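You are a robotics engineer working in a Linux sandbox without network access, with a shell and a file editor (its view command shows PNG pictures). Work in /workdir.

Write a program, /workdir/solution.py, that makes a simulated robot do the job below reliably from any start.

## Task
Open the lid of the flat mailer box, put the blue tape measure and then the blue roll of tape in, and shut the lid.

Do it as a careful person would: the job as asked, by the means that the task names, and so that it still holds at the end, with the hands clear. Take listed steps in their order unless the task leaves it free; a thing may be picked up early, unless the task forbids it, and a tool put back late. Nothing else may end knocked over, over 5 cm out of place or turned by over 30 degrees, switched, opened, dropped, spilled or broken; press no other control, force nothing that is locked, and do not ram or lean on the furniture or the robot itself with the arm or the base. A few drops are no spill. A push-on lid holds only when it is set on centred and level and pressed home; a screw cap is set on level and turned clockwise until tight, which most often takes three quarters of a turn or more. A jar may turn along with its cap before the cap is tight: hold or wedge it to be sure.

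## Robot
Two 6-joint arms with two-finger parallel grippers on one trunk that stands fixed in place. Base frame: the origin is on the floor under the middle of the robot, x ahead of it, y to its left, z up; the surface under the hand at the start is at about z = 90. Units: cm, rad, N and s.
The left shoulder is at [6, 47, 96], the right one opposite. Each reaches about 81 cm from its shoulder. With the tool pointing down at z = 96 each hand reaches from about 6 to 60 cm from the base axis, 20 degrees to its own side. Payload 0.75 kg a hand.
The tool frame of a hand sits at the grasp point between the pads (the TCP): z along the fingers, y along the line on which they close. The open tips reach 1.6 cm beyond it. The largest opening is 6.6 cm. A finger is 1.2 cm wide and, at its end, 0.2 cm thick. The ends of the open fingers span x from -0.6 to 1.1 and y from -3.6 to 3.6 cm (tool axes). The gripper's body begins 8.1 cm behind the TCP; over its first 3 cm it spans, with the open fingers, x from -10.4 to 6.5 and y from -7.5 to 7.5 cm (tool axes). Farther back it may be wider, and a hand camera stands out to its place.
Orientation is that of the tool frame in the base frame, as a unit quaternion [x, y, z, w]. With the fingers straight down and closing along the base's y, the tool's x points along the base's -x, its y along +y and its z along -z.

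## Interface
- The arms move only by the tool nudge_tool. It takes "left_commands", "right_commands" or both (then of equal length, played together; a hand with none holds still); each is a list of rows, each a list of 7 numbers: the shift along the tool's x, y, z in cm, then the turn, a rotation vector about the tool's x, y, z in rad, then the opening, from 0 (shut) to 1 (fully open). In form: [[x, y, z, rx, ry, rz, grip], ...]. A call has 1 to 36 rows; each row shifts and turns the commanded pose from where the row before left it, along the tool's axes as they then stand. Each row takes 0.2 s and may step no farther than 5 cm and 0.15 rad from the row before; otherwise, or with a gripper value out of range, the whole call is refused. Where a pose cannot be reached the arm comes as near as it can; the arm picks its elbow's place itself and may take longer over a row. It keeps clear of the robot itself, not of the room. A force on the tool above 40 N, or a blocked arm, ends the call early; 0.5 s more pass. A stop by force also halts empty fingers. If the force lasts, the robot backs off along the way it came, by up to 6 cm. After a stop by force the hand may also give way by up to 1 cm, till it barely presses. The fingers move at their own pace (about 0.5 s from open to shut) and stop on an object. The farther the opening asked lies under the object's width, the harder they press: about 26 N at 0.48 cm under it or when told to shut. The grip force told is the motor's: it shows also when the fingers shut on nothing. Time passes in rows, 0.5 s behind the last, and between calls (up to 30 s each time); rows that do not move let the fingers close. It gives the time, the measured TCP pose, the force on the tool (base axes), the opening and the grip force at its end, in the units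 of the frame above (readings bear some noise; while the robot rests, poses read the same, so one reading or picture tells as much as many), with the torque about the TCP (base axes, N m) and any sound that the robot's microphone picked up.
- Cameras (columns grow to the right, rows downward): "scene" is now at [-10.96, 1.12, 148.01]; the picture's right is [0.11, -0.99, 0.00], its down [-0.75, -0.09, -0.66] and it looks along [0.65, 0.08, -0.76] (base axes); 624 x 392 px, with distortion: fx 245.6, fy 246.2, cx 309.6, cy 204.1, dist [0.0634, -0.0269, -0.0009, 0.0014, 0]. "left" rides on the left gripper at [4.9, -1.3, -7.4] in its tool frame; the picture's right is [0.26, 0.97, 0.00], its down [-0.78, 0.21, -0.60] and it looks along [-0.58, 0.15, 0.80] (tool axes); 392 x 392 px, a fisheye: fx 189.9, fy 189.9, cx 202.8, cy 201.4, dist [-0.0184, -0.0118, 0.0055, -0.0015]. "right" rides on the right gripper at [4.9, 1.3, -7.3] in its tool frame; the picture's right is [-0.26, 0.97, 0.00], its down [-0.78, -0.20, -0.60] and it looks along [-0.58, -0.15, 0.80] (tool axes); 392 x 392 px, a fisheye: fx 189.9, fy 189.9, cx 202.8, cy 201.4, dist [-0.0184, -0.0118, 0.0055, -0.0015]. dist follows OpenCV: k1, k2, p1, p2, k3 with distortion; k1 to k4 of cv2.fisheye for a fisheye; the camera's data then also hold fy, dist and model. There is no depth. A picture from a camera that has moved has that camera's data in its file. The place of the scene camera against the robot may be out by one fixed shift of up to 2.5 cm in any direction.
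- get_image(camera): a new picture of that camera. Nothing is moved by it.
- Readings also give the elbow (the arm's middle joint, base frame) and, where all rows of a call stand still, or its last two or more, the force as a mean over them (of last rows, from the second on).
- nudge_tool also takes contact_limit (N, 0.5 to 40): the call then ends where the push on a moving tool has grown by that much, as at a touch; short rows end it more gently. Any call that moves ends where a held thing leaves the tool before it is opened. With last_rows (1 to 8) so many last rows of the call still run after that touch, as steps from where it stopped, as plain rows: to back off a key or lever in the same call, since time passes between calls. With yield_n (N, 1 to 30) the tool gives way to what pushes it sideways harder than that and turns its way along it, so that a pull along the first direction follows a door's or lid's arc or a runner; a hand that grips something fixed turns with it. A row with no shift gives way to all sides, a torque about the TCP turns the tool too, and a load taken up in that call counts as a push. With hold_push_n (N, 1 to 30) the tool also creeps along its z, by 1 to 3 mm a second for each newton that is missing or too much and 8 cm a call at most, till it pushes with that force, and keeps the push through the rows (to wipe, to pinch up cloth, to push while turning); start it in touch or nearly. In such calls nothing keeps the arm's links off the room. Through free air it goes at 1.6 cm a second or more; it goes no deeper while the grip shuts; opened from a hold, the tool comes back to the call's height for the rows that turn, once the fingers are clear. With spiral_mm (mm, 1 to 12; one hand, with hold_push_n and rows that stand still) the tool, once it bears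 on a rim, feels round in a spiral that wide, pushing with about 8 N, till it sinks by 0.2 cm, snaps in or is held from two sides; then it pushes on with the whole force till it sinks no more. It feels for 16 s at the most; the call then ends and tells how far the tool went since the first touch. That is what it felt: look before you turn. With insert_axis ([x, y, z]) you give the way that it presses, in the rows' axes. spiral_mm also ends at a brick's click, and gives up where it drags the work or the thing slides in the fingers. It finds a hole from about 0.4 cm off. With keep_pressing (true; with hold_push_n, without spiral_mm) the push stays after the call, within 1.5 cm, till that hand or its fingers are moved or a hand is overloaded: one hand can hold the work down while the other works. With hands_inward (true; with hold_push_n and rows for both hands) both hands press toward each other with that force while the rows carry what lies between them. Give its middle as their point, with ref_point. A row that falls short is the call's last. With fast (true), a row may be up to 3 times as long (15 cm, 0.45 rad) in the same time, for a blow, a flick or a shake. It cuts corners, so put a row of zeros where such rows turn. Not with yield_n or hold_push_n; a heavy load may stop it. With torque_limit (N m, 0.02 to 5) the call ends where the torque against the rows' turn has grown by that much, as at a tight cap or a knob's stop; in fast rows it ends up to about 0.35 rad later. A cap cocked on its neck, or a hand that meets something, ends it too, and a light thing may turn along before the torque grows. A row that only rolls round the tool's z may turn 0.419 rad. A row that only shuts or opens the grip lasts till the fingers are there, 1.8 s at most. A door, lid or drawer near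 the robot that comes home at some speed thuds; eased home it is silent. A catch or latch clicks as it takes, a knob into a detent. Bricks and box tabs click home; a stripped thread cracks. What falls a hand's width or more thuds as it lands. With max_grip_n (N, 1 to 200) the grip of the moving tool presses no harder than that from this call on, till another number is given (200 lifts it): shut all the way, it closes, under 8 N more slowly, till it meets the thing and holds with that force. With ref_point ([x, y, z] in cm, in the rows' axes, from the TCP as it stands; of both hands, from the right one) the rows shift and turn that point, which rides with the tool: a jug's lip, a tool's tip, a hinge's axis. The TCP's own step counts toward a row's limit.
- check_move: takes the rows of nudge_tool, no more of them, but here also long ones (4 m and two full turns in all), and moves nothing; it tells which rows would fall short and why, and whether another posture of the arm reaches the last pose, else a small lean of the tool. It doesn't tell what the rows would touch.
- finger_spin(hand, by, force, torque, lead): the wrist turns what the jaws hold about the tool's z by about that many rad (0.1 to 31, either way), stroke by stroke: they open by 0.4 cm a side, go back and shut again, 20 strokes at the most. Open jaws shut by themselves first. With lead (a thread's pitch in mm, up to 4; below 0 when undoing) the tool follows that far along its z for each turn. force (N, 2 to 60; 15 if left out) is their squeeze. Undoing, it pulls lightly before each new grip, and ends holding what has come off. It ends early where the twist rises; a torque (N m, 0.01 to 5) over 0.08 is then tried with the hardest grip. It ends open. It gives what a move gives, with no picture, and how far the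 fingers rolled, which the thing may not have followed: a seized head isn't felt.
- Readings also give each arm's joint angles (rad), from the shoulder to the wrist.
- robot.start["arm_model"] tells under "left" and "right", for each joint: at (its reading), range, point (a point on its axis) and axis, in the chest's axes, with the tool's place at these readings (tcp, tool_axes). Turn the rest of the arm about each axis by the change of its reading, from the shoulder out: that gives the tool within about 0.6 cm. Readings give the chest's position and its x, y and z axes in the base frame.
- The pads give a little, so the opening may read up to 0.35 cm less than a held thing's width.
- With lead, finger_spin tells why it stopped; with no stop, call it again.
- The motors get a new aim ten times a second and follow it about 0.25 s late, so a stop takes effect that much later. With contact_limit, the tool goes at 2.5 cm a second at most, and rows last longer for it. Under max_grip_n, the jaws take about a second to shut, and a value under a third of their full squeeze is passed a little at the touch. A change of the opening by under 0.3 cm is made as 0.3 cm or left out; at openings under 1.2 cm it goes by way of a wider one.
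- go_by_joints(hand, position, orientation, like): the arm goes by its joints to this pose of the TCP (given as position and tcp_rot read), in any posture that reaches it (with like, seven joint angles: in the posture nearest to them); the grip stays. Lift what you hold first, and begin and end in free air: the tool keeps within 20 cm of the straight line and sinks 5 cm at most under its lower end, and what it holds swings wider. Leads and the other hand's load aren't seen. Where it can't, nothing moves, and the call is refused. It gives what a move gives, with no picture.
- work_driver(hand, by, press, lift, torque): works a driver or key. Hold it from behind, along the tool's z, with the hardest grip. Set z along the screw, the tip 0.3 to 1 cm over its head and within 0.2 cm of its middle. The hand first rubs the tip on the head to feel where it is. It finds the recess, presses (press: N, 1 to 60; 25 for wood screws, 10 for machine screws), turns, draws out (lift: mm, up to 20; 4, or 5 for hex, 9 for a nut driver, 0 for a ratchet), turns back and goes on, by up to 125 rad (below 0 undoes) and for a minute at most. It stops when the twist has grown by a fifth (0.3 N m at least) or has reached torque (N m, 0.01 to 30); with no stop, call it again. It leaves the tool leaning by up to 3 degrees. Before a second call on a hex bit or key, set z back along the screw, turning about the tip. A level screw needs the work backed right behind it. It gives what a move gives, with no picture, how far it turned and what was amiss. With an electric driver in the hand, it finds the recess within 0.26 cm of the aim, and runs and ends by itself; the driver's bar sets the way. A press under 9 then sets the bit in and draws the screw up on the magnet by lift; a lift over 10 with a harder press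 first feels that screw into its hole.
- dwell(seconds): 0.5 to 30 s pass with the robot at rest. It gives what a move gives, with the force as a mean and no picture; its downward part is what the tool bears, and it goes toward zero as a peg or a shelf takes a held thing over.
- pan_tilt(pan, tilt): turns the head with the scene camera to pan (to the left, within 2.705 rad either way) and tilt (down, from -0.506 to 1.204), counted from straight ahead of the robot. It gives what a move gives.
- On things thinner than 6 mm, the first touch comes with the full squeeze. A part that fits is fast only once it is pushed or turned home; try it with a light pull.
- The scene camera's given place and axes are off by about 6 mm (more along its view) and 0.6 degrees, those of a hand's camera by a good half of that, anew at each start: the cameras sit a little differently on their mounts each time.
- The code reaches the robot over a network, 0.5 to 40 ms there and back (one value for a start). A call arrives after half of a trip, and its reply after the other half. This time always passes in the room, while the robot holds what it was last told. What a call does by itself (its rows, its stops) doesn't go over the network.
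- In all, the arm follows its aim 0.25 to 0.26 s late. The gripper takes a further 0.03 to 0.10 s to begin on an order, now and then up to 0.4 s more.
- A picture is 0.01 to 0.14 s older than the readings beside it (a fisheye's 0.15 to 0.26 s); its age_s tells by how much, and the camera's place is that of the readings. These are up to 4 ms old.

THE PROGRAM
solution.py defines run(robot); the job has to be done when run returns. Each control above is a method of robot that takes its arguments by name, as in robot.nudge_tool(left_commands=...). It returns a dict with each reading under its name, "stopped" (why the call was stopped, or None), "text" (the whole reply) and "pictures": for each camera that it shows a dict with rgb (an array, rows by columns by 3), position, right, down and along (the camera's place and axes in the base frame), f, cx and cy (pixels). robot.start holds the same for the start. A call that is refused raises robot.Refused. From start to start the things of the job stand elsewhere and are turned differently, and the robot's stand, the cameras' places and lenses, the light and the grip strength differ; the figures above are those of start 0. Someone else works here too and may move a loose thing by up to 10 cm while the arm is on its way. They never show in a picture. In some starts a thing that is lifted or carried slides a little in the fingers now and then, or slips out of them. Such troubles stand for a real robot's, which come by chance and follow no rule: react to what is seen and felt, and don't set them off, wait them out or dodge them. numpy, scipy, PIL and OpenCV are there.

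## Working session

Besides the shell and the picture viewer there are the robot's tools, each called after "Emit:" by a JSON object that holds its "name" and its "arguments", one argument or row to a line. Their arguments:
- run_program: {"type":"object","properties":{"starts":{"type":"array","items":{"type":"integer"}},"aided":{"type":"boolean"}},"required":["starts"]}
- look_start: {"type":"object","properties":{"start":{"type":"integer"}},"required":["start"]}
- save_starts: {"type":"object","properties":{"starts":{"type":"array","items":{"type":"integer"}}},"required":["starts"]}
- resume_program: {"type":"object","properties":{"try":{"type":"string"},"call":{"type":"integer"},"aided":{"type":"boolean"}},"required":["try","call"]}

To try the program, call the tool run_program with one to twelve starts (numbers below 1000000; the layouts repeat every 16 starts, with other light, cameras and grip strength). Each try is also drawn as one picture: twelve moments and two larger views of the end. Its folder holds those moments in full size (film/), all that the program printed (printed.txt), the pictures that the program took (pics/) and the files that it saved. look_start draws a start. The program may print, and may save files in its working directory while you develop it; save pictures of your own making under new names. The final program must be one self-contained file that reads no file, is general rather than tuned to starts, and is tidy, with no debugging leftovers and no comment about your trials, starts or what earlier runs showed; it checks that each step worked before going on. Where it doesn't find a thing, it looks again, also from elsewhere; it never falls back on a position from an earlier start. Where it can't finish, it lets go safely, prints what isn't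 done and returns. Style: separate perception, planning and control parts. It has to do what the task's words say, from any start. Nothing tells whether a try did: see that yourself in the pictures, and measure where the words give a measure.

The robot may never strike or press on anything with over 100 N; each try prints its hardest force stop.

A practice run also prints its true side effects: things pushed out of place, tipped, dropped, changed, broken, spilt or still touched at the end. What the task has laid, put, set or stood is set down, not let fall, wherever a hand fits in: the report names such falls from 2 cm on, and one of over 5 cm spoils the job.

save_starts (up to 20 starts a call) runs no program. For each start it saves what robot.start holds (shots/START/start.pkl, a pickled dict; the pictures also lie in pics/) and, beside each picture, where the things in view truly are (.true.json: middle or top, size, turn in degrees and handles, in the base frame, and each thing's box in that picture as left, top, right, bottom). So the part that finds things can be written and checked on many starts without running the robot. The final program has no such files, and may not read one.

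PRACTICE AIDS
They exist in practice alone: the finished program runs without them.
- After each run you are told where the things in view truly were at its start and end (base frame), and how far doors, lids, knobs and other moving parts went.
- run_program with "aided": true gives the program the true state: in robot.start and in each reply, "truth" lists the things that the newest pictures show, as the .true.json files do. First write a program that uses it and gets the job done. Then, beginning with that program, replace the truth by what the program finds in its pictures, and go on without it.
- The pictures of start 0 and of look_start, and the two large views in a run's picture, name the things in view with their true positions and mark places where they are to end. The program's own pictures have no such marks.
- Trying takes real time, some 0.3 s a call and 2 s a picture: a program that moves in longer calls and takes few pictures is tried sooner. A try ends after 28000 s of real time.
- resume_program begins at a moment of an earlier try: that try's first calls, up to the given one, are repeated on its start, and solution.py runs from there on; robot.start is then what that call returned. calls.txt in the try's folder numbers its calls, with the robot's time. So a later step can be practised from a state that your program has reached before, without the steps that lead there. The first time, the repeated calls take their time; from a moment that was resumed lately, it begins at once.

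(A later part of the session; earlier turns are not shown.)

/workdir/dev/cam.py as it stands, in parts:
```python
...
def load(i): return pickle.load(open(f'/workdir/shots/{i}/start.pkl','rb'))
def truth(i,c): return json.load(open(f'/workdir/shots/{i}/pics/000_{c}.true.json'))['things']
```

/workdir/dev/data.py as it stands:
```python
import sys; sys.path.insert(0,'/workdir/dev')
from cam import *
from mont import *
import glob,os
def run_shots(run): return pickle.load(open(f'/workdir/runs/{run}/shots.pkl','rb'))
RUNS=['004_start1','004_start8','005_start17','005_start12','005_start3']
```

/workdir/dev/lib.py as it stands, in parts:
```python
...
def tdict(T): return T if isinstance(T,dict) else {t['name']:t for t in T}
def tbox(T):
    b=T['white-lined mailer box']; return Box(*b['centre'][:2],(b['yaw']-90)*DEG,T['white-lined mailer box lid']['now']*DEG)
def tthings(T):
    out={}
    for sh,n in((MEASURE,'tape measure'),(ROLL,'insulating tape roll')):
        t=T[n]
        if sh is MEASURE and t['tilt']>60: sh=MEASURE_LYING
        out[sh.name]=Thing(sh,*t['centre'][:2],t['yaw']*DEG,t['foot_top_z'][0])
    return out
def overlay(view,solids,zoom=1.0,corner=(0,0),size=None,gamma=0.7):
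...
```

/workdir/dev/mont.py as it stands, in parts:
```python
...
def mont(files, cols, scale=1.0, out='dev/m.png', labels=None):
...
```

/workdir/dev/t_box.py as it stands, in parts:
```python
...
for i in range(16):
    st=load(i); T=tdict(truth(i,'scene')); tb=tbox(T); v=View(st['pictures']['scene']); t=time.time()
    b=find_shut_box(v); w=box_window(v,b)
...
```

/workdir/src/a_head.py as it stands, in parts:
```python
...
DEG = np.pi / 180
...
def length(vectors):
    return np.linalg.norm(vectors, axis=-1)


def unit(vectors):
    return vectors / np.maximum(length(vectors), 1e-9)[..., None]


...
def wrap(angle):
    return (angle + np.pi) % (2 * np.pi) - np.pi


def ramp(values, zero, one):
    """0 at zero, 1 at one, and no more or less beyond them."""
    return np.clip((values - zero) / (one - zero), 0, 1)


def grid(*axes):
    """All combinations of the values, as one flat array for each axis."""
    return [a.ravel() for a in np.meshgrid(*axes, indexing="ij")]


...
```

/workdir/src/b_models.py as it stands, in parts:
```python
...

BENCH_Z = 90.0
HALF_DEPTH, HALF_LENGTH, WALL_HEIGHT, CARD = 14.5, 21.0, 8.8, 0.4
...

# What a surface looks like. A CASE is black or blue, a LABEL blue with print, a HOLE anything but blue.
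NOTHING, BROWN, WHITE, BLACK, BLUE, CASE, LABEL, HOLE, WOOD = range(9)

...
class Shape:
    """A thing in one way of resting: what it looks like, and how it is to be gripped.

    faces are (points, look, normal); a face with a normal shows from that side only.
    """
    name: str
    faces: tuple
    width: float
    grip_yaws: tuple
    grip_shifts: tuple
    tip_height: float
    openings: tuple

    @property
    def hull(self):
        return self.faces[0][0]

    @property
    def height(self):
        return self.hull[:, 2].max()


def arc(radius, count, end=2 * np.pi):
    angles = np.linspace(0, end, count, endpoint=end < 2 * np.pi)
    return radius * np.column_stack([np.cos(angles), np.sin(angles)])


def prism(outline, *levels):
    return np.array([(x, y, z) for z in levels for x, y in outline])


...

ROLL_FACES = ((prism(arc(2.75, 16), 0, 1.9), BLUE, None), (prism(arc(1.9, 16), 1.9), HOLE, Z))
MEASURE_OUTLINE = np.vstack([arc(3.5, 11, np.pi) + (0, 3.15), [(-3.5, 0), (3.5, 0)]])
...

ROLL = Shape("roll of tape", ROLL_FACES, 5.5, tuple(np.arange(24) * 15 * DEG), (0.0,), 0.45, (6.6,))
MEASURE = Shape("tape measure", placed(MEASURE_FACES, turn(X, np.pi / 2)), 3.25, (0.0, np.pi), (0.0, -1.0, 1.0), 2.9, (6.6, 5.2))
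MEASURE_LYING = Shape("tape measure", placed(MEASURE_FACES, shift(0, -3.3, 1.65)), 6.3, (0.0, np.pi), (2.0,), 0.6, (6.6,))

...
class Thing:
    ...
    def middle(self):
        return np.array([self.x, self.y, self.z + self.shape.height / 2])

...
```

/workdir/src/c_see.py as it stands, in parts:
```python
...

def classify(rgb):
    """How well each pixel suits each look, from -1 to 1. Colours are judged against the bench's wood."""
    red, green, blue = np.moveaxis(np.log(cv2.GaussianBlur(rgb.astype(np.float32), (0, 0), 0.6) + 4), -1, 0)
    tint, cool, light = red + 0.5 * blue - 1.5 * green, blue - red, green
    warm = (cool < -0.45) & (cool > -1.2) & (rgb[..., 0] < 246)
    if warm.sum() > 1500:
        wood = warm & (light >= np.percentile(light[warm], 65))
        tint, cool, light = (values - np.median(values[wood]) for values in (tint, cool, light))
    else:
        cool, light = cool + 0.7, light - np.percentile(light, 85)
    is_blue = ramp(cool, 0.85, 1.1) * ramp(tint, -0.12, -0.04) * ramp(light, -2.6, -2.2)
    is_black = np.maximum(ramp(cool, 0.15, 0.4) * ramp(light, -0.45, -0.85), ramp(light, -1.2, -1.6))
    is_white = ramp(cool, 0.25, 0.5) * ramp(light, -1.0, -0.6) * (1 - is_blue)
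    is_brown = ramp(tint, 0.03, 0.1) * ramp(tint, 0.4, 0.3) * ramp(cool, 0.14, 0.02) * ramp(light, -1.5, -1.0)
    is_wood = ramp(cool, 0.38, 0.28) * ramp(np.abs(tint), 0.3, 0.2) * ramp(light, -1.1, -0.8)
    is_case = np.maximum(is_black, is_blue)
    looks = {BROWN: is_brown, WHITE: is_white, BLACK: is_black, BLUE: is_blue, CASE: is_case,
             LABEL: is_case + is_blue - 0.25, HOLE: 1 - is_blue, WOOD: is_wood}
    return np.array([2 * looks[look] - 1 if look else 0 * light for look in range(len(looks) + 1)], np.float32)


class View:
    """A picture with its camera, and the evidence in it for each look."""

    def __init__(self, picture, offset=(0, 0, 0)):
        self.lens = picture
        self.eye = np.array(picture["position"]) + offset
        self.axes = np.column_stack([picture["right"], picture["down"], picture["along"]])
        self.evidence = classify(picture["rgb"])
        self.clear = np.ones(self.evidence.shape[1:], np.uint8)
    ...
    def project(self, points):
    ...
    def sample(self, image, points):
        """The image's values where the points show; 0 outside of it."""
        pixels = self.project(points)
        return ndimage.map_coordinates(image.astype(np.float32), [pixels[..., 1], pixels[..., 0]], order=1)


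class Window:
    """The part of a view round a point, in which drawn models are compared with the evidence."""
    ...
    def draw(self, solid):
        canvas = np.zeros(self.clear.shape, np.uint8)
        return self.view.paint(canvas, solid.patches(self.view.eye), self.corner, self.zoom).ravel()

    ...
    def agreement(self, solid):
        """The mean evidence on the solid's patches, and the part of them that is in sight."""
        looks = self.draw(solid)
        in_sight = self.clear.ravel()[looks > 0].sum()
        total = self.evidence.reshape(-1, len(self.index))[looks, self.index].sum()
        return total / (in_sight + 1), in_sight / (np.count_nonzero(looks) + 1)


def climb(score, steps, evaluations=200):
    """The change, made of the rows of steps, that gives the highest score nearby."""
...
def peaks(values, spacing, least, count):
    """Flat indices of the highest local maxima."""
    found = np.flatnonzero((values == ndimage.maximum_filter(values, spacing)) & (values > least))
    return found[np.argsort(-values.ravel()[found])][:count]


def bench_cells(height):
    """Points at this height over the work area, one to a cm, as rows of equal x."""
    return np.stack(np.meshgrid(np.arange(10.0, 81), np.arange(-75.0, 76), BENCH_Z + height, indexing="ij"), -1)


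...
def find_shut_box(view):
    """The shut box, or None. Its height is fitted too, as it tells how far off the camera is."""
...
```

View /workdir/dev/m0.png

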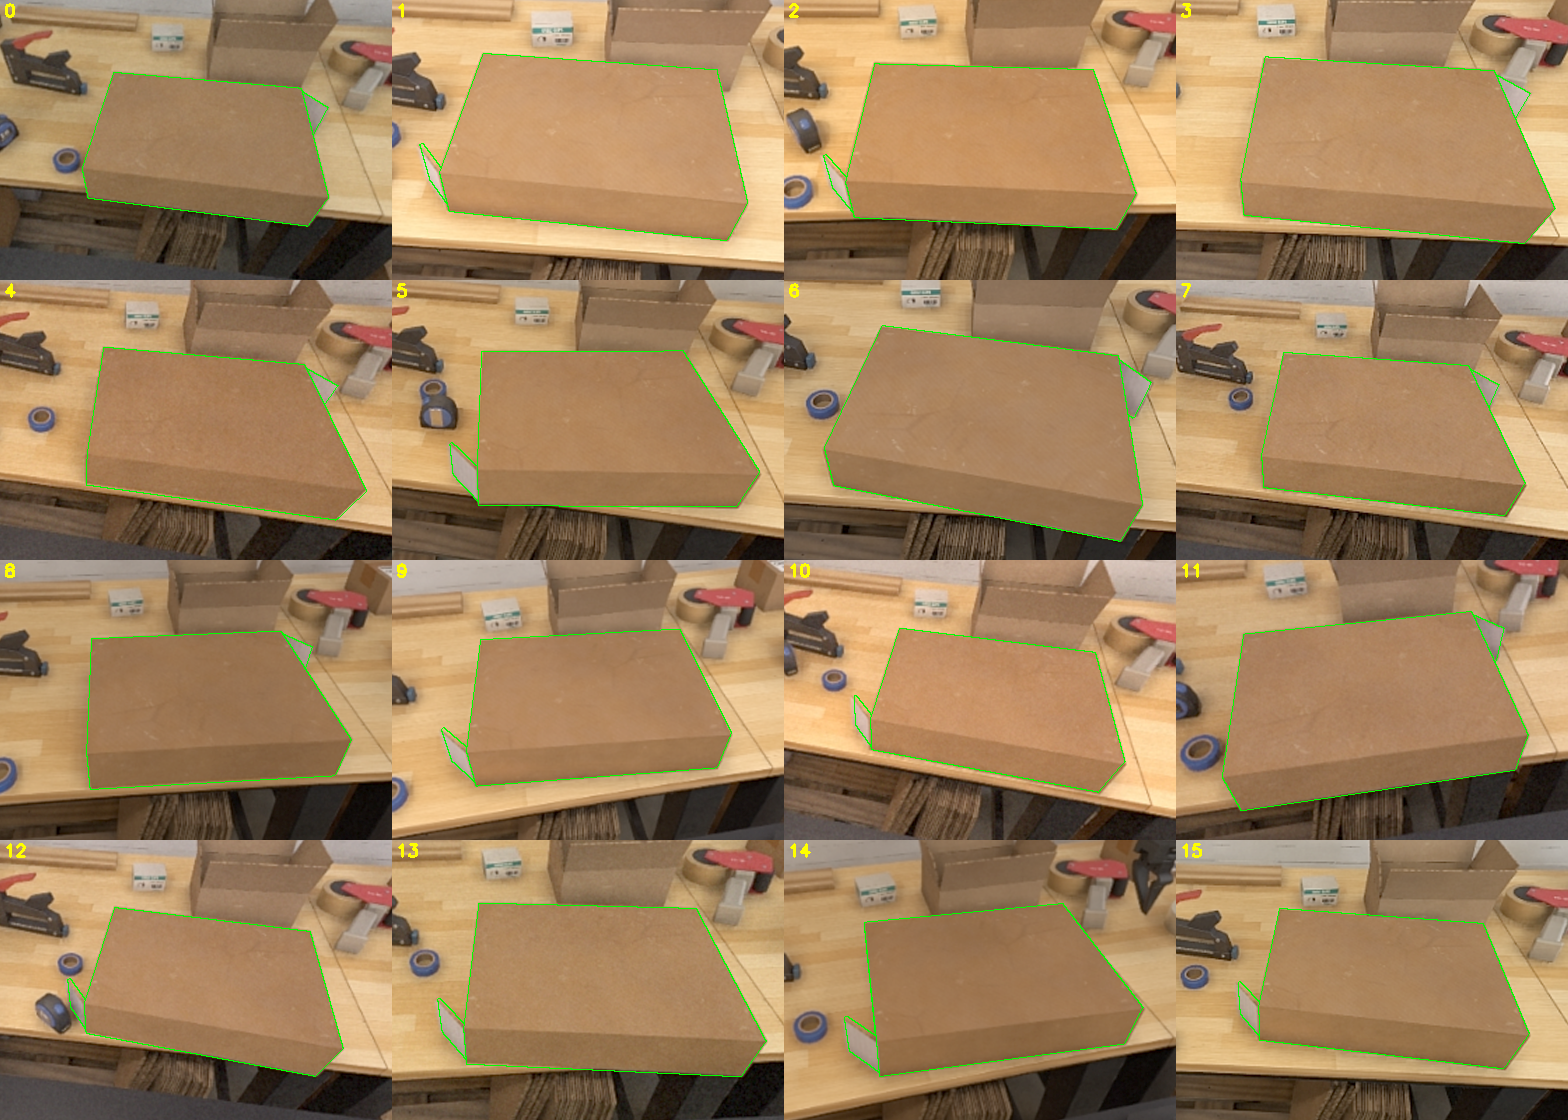

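```bash
cd /workdir && cat >> src/c_see.py <<'E'
# ---- the things ----

SHAPES = (MEASURE, MEASURE_LYING, ROLL)


@dataclass
class Sighting:
    thing: Thing
    score: float
    agreement: float
    in_sight: float
    blueness: float

    def sure(self):
        return self.agreement > 0.35 and self.in_sight > 0.45 and self.blueness > 0.015


def fit_thing(view, guess, yaws, height_doubt=0.0):
    """Fits a thing near the guess. With a height_doubt its distance is judged by its size, too."""
    coarse, fine = (Window(view, guess.middle(), 8.5, size, width) for size, width in ((48, 1.5), (150, 0.8)))
    guess = max((replace(guess, x=guess.x + dx, y=guess.y + dy, yaw=yaw)
                 for dx, dy, yaw in zip(*grid((-2, -1, 0, 1, 2), (-2, -1, 0, 1, 2), yaws))), key=coarse.score)
    steps = [(0.5, 0, 0, 0), (0, 0.5, 0, 0)]
    if guess.shape is not ROLL:
        steps.append((0, 0, 0, 10 * DEG))
    if height_doubt:
        steps.append((*0.6 * unit(guess.middle() - view.eye), 0))

    def changed(change):
        return replace(guess, x=guess.x + change[0], y=guess.y + change[1], z=guess.z + change[2], yaw=guess.yaw + change[3])

    def score(change):
        return fine.score(changed(change)) - (0.2 * (change[2] / height_doubt) ** 2 if height_doubt else 0)

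    thing = changed(climb(score, steps, 50 * len(steps)))
    blueness = np.mean(fine.evidence[BLUE].ravel()[fine.draw(thing) > 0] > 0) if fine.draw(thing).any() else 0.0
    return Sighting(thing, fine.score(thing), *fine.agreement(thing), blueness)


def all_yaws(shape):
    return {ROLL: [0.0], MEASURE: np.arange(8) * np.pi / 8, MEASURE_LYING: np.arange(8) * np.pi / 4}[shape]


def find_things(view, height_doubt=0.0):
    """The tape measure and the roll, by name, as far as they show in this view."""
    cells = bench_cells(2.5)[:, :, 0]
    blue, case = (view.sample((view.evidence[look] + 1) / 2 * view.clear, cells) for look in (BLUE, CASE))
    blob = ndimage.gaussian_filter(case, 2.0) - ndimage.gaussian_filter(case, 5.0)
    interest = np.maximum(blob, 0) * np.sqrt(ndimage.gaussian_filter(blue, 2.0))
    sightings = [fit_thing(view, Thing(shape, x, y), all_yaws(shape), height_doubt)
                 for x, y, _ in cells.reshape(-1, 3)[peaks(interest, 5, 0.005, 4)] for shape in SHAPES]
    found = {}
    for sighting in sorted(sightings, key=lambda s: -s.score):
        thing = sighting.thing
        apart = all(length(thing.middle() - other.middle()) > 3.5 for other in found.values())
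        if sighting.sure() and apart and thing.shape.name not in found:
            found[thing.shape.name] = thing
    find_things.last = sightings
    return found


E
cat > dev/t_things.py <<'E'
from lib import *
import time
ims=[]
for i in range(16):
    st=load(i); T=tdict(truth(i,'scene')); tb=tbox(T); v=View(st['pictures']['scene'])
    b=find_shut_box(v); off=np.array([tb.x-b.x,tb.y-b.y,90-b.z]); v=View(st['pictures']['scene'],off); t=time.time()
    F=find_things(v); tt=tthings(T); print(i,'%.1fs'%(time.time()-t),end=' ')
    for n,th in tt.items():
        if n in F:
            f=F[n]; s=[s for s in find_things.last if s.thing is f][0]
            print(n[:4],'L' if f.shape is MEASURE_LYING else '',np.array([f.x-th.x,f.y-th.y]),'%.0f'%(wrap(2*(f.yaw-th.yaw))/2/DEG if th.shape is MEASURE else 0),np.array([s.score,s.agreement,s.blueness]),end=' ')
        else: print(n,'MISSING',end=' ')
    rest=[s for s in find_things.last if not any(s.thing.shape is f.shape and length(s.thing.middle()-f.middle())<2 for f in F.values())]
    print('| rest',[(SHAPES.index(s.thing.shape),round(s.thing.x),round(s.thing.y),round(float(s.score),1),round(float(s.agreement),2),round(float(s.blueness),2)) for s in sorted(rest,key=lambda s:-s.score)[:2]])
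    c=v.project(np.mean([t.middle() for t in tt.values()],0))
    ims.append(overlay(v,F.values(),3,c-(65,47),(392,280)))
mont(ims,4,1,'/workdir/dev/m0.png',list(range(16)))
E
cd dev && python3 t_things.py
```

```text
0 0.5s tape L [1.89 1.32] 64 [18.89  0.61  0.1 ] roll of tape MISSING | rest [(0, 39, 38, 18.6, 0.54, 0.09), (2, 35, 22, 5.7, 0.13, 0.2)]
1 0.4s tape measure MISSING roll of tape MISSING | rest [(1, 41, 31, 6.6, -0.03, 0.17), (0, 40, 31, 5.5, -0.0, 0.19)]
2 0.7s tape  [0.07 0.05] -11 [9.93 0.38 0.1 ] roll  [0.19 0.51] 0 [12.59  0.42  0.35] | rest [(1, 47, 22, 4.7, -0.18, 0.06), (0, 60, 23, 1.3, -0.14, 0.0)]
3 0.5s tape  [0.03 0.11] 8 [18.2   0.63  0.07] roll  [-0.52 -0.07] 0 [13.79  0.41  0.35] | rest [(1, 47, 39, 14.3, 0.48, 0.07), (0, 54, 30, 5.5, 0.12, 0.0)]
4 0.5s tape  [ 0.07 -0.01] -8 [18.59  0.55  0.15] roll of tape MISSING | rest [(1, 31, 32, 15.6, 0.46, 0.16), (2, 37, 19, 6.9, 0.2, 0.23)]
5 0.4s tape measure MISSING roll of tape MISSING | rest [(0, 43, 20, 13.7, 0.3, 0.1), (1, 44, 20, 8.9, 0.15, 0.11)]
6 0.6s tape measure MISSING roll of tape MISSING | rest [(0, 49, 39, 14.6, 0.86, 0.0), (0, 54, 35, 10.8, 0.53, 0.0)]
7 0.4s tape measure MISSING roll of tape MISSING | rest [(0, 38, 38, 14.1, 0.19, 0.11), (1, 39, 39, 10.3, 0.11, 0.12)]
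8 0.8s tape  [0.36 0.13] -5 [30.11  0.68  0.18] roll  [0.05 0.03] 0 [14.27  0.39  0.33] | rest [(1, 41, 38, 26.0, 0.66, 0.2), (2, 40, 36, 8.1, -0.01, 0.3)]
9 0.8s tape  [-0.11  0.28] 3 [19.5   0.6   0.02] roll  [-0.6   0.02] 0 [15.98  0.46  0.35] | rest [(1, 32, 28, 9.2, 0.15, 0.02), (0, 53, 23, 3.6, -0.04, 0.0)]
10 0.9s tape  [1.58 1.28] -9 [12.04  0.65  0.1 ] roll of tape MISSING | rest [(1, 56, 36, 8.6, 0.26, 0.07), (0, 59, 29, 2.6, -0.02, 0.0)]
11 1.0s tape L [2.31 0.83] 12 [25.93  0.73  0.16] roll of tape MISSING | rest [(0, 43, 27, 25.8, 0.7, 0.15), (2, 33, 21, 12.5, 0.34, 0.3)]
12 0.6s tape  [ 0.1  -0.09] -13 [9.35 0.38 0.08] roll of tape MISSING | rest [(1, 29, 15, 7.6, 0.08, 0.06), (2, 42, 16, 4.0, 0.04, 0.17)]
13 1.0s tape  [0.21 0.37] 0 [23.81  0.63  0.19] roll of tape MISSING | rest [(1, 36, 28, 17.8, 0.53, 0.2), (2, 39, 30, 6.4, 0.15, 0.24)]
14 1.0s tape measure MISSING roll of tape MISSING | rest [(0, 28, 28, 22.9, 0.78, 0.01), (1, 30, 28, 4.4, -0.07, 0.0)]
15 1.4s tape  [-0.2  -0.17] -11 [14.04  0.59  0.06] roll of tape MISSING | rest [(1, 10, -49, 31.4, 0.81, 0.0), (0, 10, -47, 30.0, 0.82, 0.0)]
```

View /workdir/dev/m0.png

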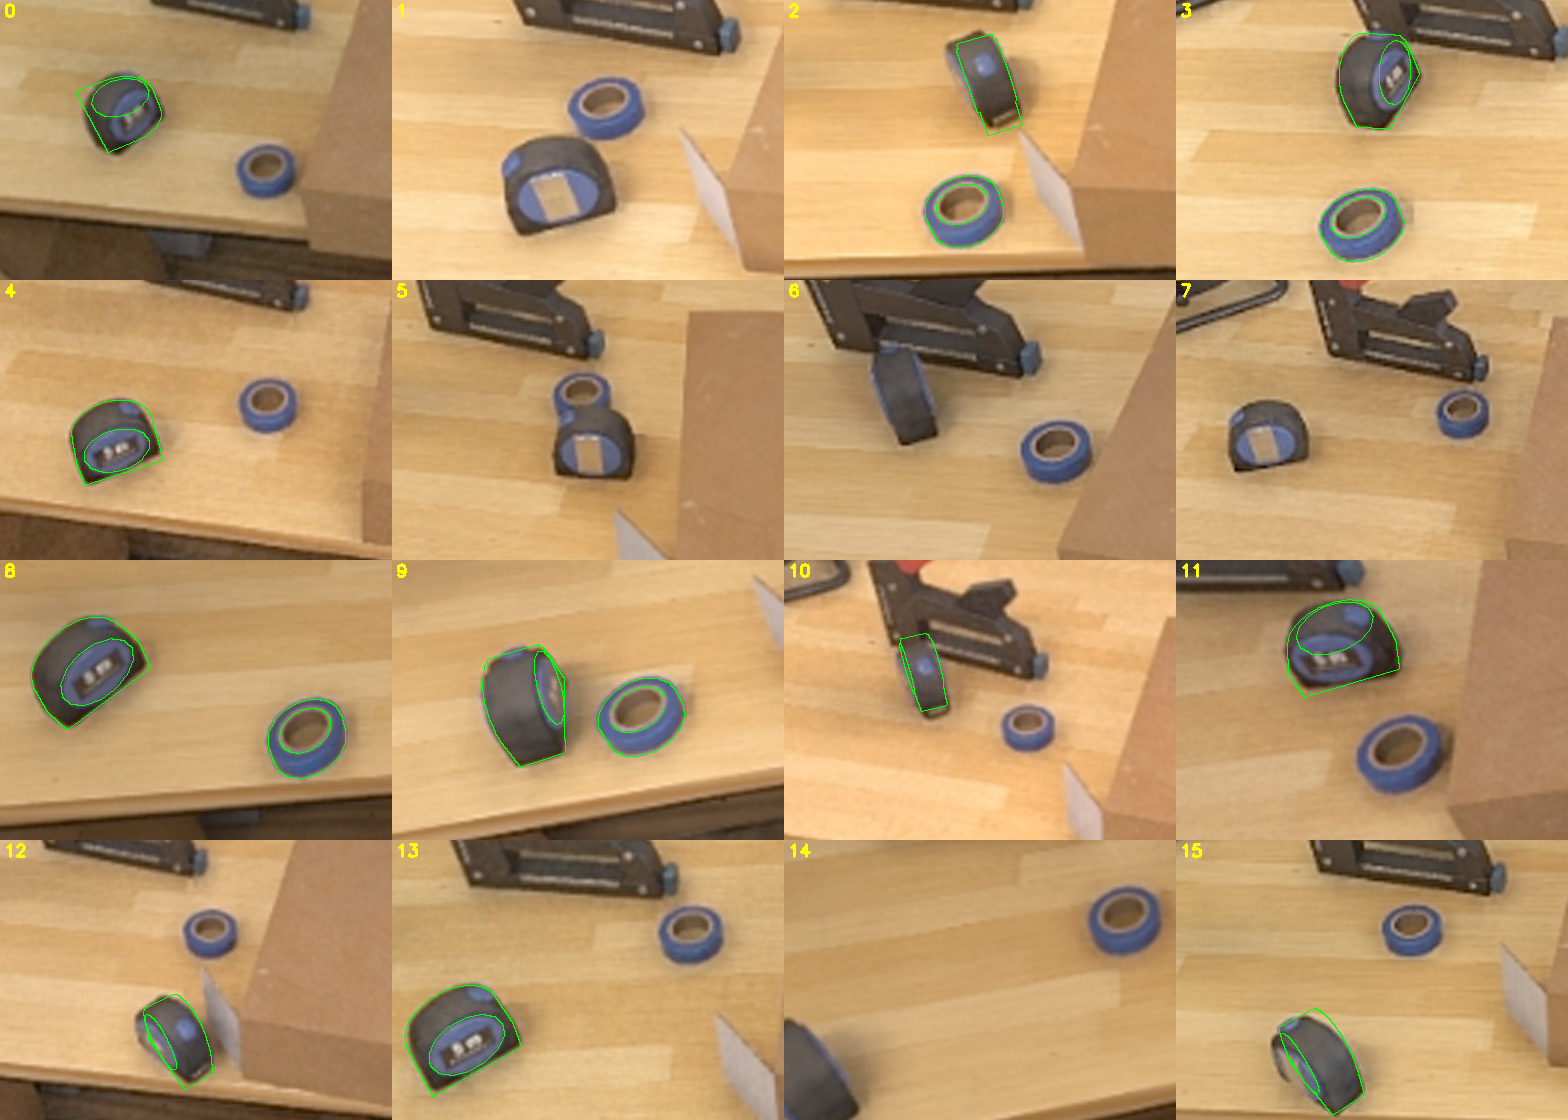

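```bash
cd /workdir && python3 - <<'E'
s=open('src/c_see.py').read()
a=s.index('def classify'); b=s.index('class View')
s=s[:a]+'''def classify(rgb):
    """How well each pixel suits each look, from -1 to 1. Colours are judged against the bench's wood."""
    red, green, blue = np.moveaxis(np.log(cv2.GaussianBlur(rgb.astype(np.float32), (0, 0), 0.5) + 4), -1, 0)
    tint, cool, light = red + 0.5 * blue - 1.5 * green, blue - red, red
    warm = (cool < -0.45) & (cool > -1.2) & (rgb[..., 0] < 246)
    if warm.sum() > 1500:
        wood = warm & (light >= np.percentile(light[warm], 65))
        tint, cool, light = (values - np.median(values[wood]) for values in (tint, cool, light))
    else:
        cool, light = cool + 0.7, light - np.percentile(light, 85)
    light = np.exp(light)
    is_blue = ramp(cool, 0.7, 1.15) * ramp(tint, -0.1, -0.02) * ramp(light, 0.05, 0.09)
    is_dark = np.maximum(np.minimum(ramp(cool, 0.05, 0.4), ramp(light, 0.85, 0.4)), ramp(light, 0.3, 0.2))
    is_white = ramp(cool, 0.25, 0.5) * ramp(light, 0.3, 0.5) * ramp(cool, 1.1, 0.9)
    is_brown = ramp(tint, 0.03, 0.1) * ramp(tint, 0.4, 0.3) * ramp(cool, 0.14, 0.02) * ramp(light, 0.22, 0.37)
    is_wood = ramp(cool, 0.38, 0.28) * ramp(np.abs(tint), 0.3, 0.2) * ramp(light, 0.3, 0.45)
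    looks = {BROWN: is_brown, WHITE: is_white, DARK: is_dark, BLUE: is_blue, DARK_BLUE: is_dark + is_blue - 0.3,
             HOLE: 1 - is_blue, WOOD: is_wood}
    return np.array([2 * looks[look] - 1 if look else 0 * light for look in range(len(looks) + 1)], np.float32)


'''+s[b:]
s=s.replace('(BLUE, CASE)','(BLUE, DARK)')
s=s.replace("blueness = np.mean(fine.evidence[BLUE].ravel()[fine.draw(thing) > 0] > 0) if fine.draw(thing).any() else 0.0","blueness = np.sum((fine.evidence[BLUE] + fine.clear).ravel()[fine.draw(thing) > 0]) / 2 * fine.pixel_area")
s=s.replace("self.blueness > 0.015","self.blueness > 0.3").replace("self.agreement > 0.35","self.agreement > 0.2")
open('src/c_see.py','w').write(s)
s=open('src/b_models.py').read()
s=s.replace('''# What a surface looks like. A CASE is black or blue, a LABEL blue with print, a HOLE anything but blue.
NOTHING, BROWN, WHITE, BLACK, BLUE, CASE, LABEL, HOLE, WOOD = range(9)''','''# What a surface looks like. DARK is black or blue, a HOLE is anything but blue.
NOTHING, BROWN, WHITE, DARK, BLUE, DARK_BLUE, HOLE, WOOD = range(8)''')
a=s.index('ROLL_FACES ='); b=s.index('ROLL = Shape')
s=s[:a]+'''ROLL_FACES = ((prism(arc(2.75, 16), 0, 1.9), DARK_BLUE, None), (prism(arc(1.9, 16), 1.9), HOLE, Z))
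MEASURE_OUTLINE = np.vstack([arc(3.5, 11, np.pi) + (0, 3.15), [(-3.5, 0), (3.5, 0)]])
MEASURE_DISC, MEASURE_LABEL = (arc(radius, 12) + (0, 3.45) for radius in (2.8, 1.7))
MEASURE_FACES = ((prism(MEASURE_OUTLINE, -1.45, 1.45), DARK, None), (prism(MEASURE_DISC, -1.65, 1.65), DARK, None),
                 *((prism(outline, 1.65 * side), look, side * Z) for side in (-1, 1)
                   for outline, look in ((MEASURE_DISC, DARK_BLUE), (MEASURE_LABEL, NOTHING))))

'''+s[b:]
open('src/b_models.py','w').write(s)
E
cd dev && python3 t_things.py
```

```text
0 0.9s tape L [-28.96 -85.71] -68 [33.53  0.83  2.77] roll  [0.07 0.12] 0 [21.15  0.97  6.66] | rest [(0, 10, -47, 32.0, 0.86, 2.97), (0, 39, 38, 21.2, 0.67, 7.87)]
1 1.4s tape L [-23.85 -76.18] -26 [24.52  0.78  0.66] roll  [-9.96  0.69] 0 [13.1   0.54  8.78] | rest [(0, 34, 32, 22.2, 0.6, 8.93), (0, 10, -44, 22.0, 0.86, 0.62)]
2 1.4s tape L [-35.33 -68.57] 56 [29.59  0.87  7.52] roll  [0.19 0.49] 0 [30.89  1.21 11.87] | rest [(0, 10, -47, 24.6, 0.87, 9.25), (2, 11, -50, 12.4, 0.61, 8.29)]
3 1.3s tape L [-35.84 -85.73] -81 [28.83  0.82  0.38] roll  [-0.52 -0.06] 0 [34.43  1.29 13.69] | rest [(0, 10, -47, 23.9, 0.85, 0.38), (0, 46, 38, 20.1, 0.73, 6.21)]
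4 1.3s tape L [-19.6  -79.51] -39 [24.9   0.81  2.07] roll  [-0.09 -0.  ] 0 [22.21  1.05  7.49] | rest [(0, 11, -47, 22.6, 0.86, 2.13), (0, 30, 31, 22.0, 0.73, 10.11)]
5 0.7s tape  [0.68 0.3 ] 3 [20.22  0.67  7.06] roll  [9.92 3.28] 0 [4.97 0.27 0.41] | rest [(1, 44, 21, 12.1, 0.39, 7.35), (2, 44, 21, 10.5, 0.57, 5.75)]
6 1.5s tape  [0.76 0.18] -7 [15.41  0.9   0.97] roll  [-0.02  0.13] 0 [25.93  1.19  9.22] | rest [(1, 41, 23, 11.5, 0.03, 8.98), (1, 44, -69, 11.1, 0.63, 0.38)]
7 1.6s tape  [-0.17  0.45] 4 [22.85  0.6   8.09] roll  [-0.31  0.26] 0 [21.19  1.09  7.04] | rest [(1, 17, -35, 24.5, 0.81, 0.01), (0, 17, -35, 22.6, 0.86, 0.0)]
8 1.5s tape  [ 0.34 -0.02] -9 [35.53  0.86 16.92] roll  [0.08 0.02] 0 [36.12  1.22 13.65] | rest [(1, 41, 38, 23.8, 0.69, 16.3), (2, 40, 37, 19.4, 0.74, 17.51)]
9 1.5s tape L [-21.55 -75.93] 80 [23.27  0.81  0.57] roll  [-0.47  0.03] 0 [38.02  1.34 15.33] | rest [(0, 9, -48, 22.1, 0.85, 0.67), (0, 31, 27, 21.4, 0.71, 3.69)]
10 1.5s tape L [-41.88 -83.33] 45 [39.51  0.87 10.5 ] roll  [-0.23  0.34] 0 [18.76  0.94  7.19] | rest [(0, 9, -47, 37.1, 0.88, 10.04), (2, 10, -48, 15.3, 0.63, 8.88)]
11 0.9s tape  [0.62 0.23] -3 [28.84  0.83 12.87] roll  [0.41 0.24] 0 [33.44  1.21 12.3 ] | rest [(1, 45, 28, 24.1, 0.75, 12.07), (1, 9, -48, 22.8, 0.82, 0.7)]
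12 1.1s tape L [-17.56 -63.83] -58 [32.69  0.82  0.31] roll  [0.1  0.25] 0 [17.94  0.86  5.28] | rest [(0, 9, -47, 32.1, 0.85, 0.32), (2, 11, -50, 15.2, 0.59, 0.33)]
13 0.8s tape L [-24.63 -76.09] -36 [30.96  0.83  4.19] roll  [0.27 0.12] 0 [22.94  1.1   7.84] | rest [(0, 35, 28, 28.9, 0.85, 13.12), (0, 10, -47, 27.8, 0.84, 5.03)]
14 0.8s tape L [-18.67 -76.15] 51 [24.26  0.85  3.32] roll  [-0.62  0.04] 0 [28.32  1.22 10.18] | rest [(0, 10, -48, 23.4, 0.86, 3.78), (0, 28, 28, 21.3, 0.84, 2.62)]
15 1.0s tape  [-22.23 -72.15] -72 [33.8   0.95 20.78] roll  [-1.03  0.16] 0 [23.54  1.19  8.42] | rest [(1, 10, -48, 33.0, 0.93, 19.41), (0, 32, 26, 16.7, 0.72, 2.85)]
```

View /workdir/dev/m0.png

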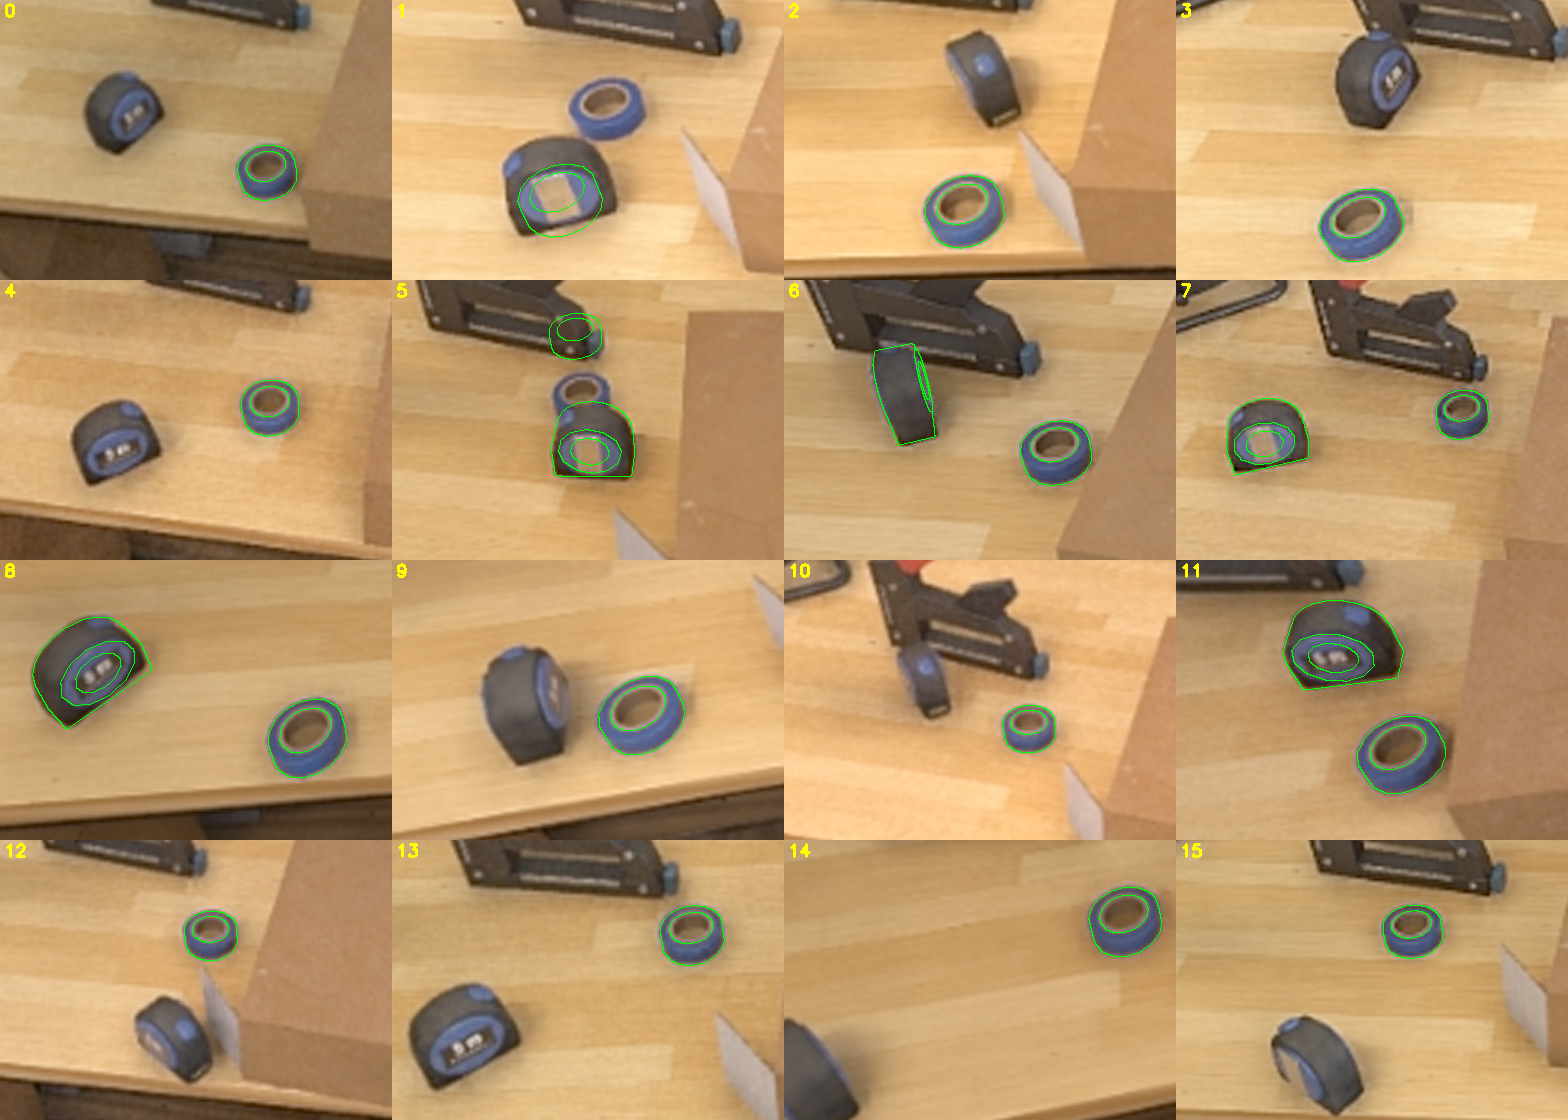

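```bash
cd /workdir && python3 - <<'E'
s=open('src/c_see.py').read()
a=s.index('def find_things')
s=s[:a]+'''def find_things(view, height_doubt=0.0):
    """The tape measure and the roll, by name, as far as they show in this view. What is found is hidden in it."""
    cells = bench_cells(2.5)[:, :, 0]
    found = {}
    find_things.last = []
    while len(found) < 2:
        seen = view.sample(view.clear, cells)
        blue, dark = (view.sample((view.evidence[look] + 1) / 2 * view.clear, cells) for look in (BLUE, DARK))
        surround = ndimage.gaussian_filter(dark, 5.0) / (ndimage.gaussian_filter(seen, 5.0) + 0.01)
        interest = ((ndimage.gaussian_filter(dark, 2.0) - surround) * np.sqrt(ndimage.gaussian_filter(blue, 2.0))
                    * (surround < 0.7) * (cells[..., 0] > BENCH_FRONT))
        sightings = [fit_thing(view, Thing(shape, x, y), all_yaws(shape), height_doubt)
                     for x, y, _ in cells.reshape(-1, 3)[peaks(interest, 5, 0.005, 3)]
                     for shape in SHAPES if shape.name not in found]
        find_things.last += sightings
        sure = [sighting for sighting in sightings if sighting.sure()]
        if not sure:
            break
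        thing = max(sure, key=lambda sighting: sighting.score).thing
        found[thing.shape.name] = thing
        view.clear[view.outline([thing], 1)] = 0
    return found


'''
s=s.replace("self.blueness > 0.3","self.blueness > self.thing.shape.least_blue")
open('src/c_see.py','w').write(s)
s=open('src/b_models.py').read()
s=s.replace("BENCH_Z = 90.0","BENCH_Z, BENCH_FRONT = 90.0, 20.0")
s=s.replace("    faces: tuple\n","    faces: tuple\n    least_blue: float\n")
s=s.replace("ROLL_FACES, 5.5","ROLL_FACES, 2.5, 5.5").replace("np.pi / 2)), 3.25","np.pi / 2)), 0.4, 3.25").replace("1.65)), 6.3","1.65)), 2.5, 6.3")
open('src/b_models.py','w').write(s)
E
cd dev && python3 t_things.py
```

```text
0 1.2s tape  [0.37 0.22] -4 [21.23  0.67  7.87] roll  [0.07 0.12] 0 [21.15  0.97  6.66] | rest [(1, 41, 39, 16.5, 0.62, 7.57), (1, 33, 21, 9.3, -0.12, 6.3)]
1 1.1s tape  [-0.34  0.24] 6 [22.21  0.6   8.93] roll  [-0.25  0.17] 0 [26.65  1.28 10.9 ] | rest [(1, 42, 31, 15.1, 0.3, 10.56), (1, 34, 33, 13.9, 0.37, 9.66)]
2 1.5s tape  [0.33 0.35] -4 [12.07  0.57  4.53] roll  [0.19 0.49] 0 [30.89  1.21 11.87] | rest [(1, 32, 19, 11.5, -0.05, 11.69), (0, 33, 20, 8.6, -0.18, 9.73)]
3 1.4s tape  [-0.32  0.03] 4 [20.08  0.73  6.21] roll  [-0.52 -0.06] 0 [34.43  1.29 13.69] | rest [(1, 30, 34, 14.8, 0.02, 13.33), (1, 48, 40, 13.1, 0.54, 6.48)]
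4 1.2s tape  [-0.13 -0.14] -5 [21.99  0.73 10.11] roll  [-0.09 -0.  ] 0 [22.21  1.05  7.49] | rest [(1, 31, 32, 15.5, 0.52, 10.57), (1, 31, 32, 15.5, 0.52, 10.57)]
5 0.6s tape  [0.68 0.3 ] 3 [20.22  0.67  7.06] roll of tape MISSING | rest [(1, 44, 21, 12.1, 0.39, 7.35), (2, 44, 21, 10.5, 0.57, 5.75)]
6 1.5s tape  [0.76 0.18] -7 [15.41  0.9   0.97] roll  [-0.02  0.13] 0 [25.93  1.19  9.22] | rest [(1, 41, 23, 11.5, 0.03, 8.98), (0, 54, 34, 10.9, 0.6, 0.01)]
7 1.0s tape  [-0.17  0.45] 4 [22.85  0.6   8.09] roll  [-0.31  0.26] 0 [21.19  1.09  7.04] | rest [(1, 39, 39, 14.9, 0.41, 8.91), (2, 39, 39, 13.6, 0.69, 8.67)]
8 1.1s tape  [ 0.34 -0.02] -9 [35.53  0.86 16.92] roll  [0.08 0.02] 0 [36.12  1.22 13.65] | rest [(1, 41, 38, 23.8, 0.69, 16.3), (1, 41, 38, 23.8, 0.69, 16.3)]
9 1.4s tape  [0.06 0.05] -6 [21.37  0.71  3.69] roll  [-0.47  0.03] 0 [38.02  1.34 15.33] | rest [(1, 28, 19, 17.3, 0.05, 15.06), (1, 31, 28, 10.1, 0.21, 3.45)]
10 1.3s tape  [1.84 0.83] -24 [11.55  0.81  5.14] roll  [-0.23  0.34] 0 [18.76  0.94  7.19] | rest [(1, 80, 64, 9.4, 0.36, 0.16), (2, 58, 39, 8.4, 0.71, 4.92)]
11 1.4s tape  [0.62 0.23] -3 [28.84  0.83 12.87] roll  [0.41 0.24] 0 [33.44  1.21 12.3 ] | rest [(1, 45, 28, 24.1, 0.75, 12.07), (1, 45, 28, 24.1, 0.75, 12.07)]
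12 1.6s tape  [-0.19  0.13] -4 [12.8   0.6   4.79] roll  [0.1  0.25] 0 [17.94  0.86  5.28] | rest [(1, 29, 15, 10.3, 0.37, 3.85), (1, 29, 15, 10.3, 0.37, 3.85)]
13 1.2s tape  [0.26 0.19] -2 [28.87  0.85 13.12] roll  [0.27 0.12] 0 [22.94  1.1   7.84] | rest [(1, 37, 29, 20.6, 0.63, 13.25), (2, 35, 28, 13.5, 0.56, 13.37)]
14 2.0s tape  [-0.48  0.35] 6 [21.26  0.84  2.62] roll  [-0.62  0.04] 0 [28.32  1.22 10.18] | rest [(1, 37, 6, 13.5, 0.04, 9.8), (1, 72, 47, 11.9, 0.37, 0.23)]
15 2.0s tape  [-0.56  0.1 ] 1 [16.66  0.72  2.85] roll  [-1.03  0.16] 0 [23.54  1.19  8.42] | rest [(1, 77, 52, 10.9, 0.48, 0.46), (1, 77, 52, 10.9, 0.48, 0.46)]
```

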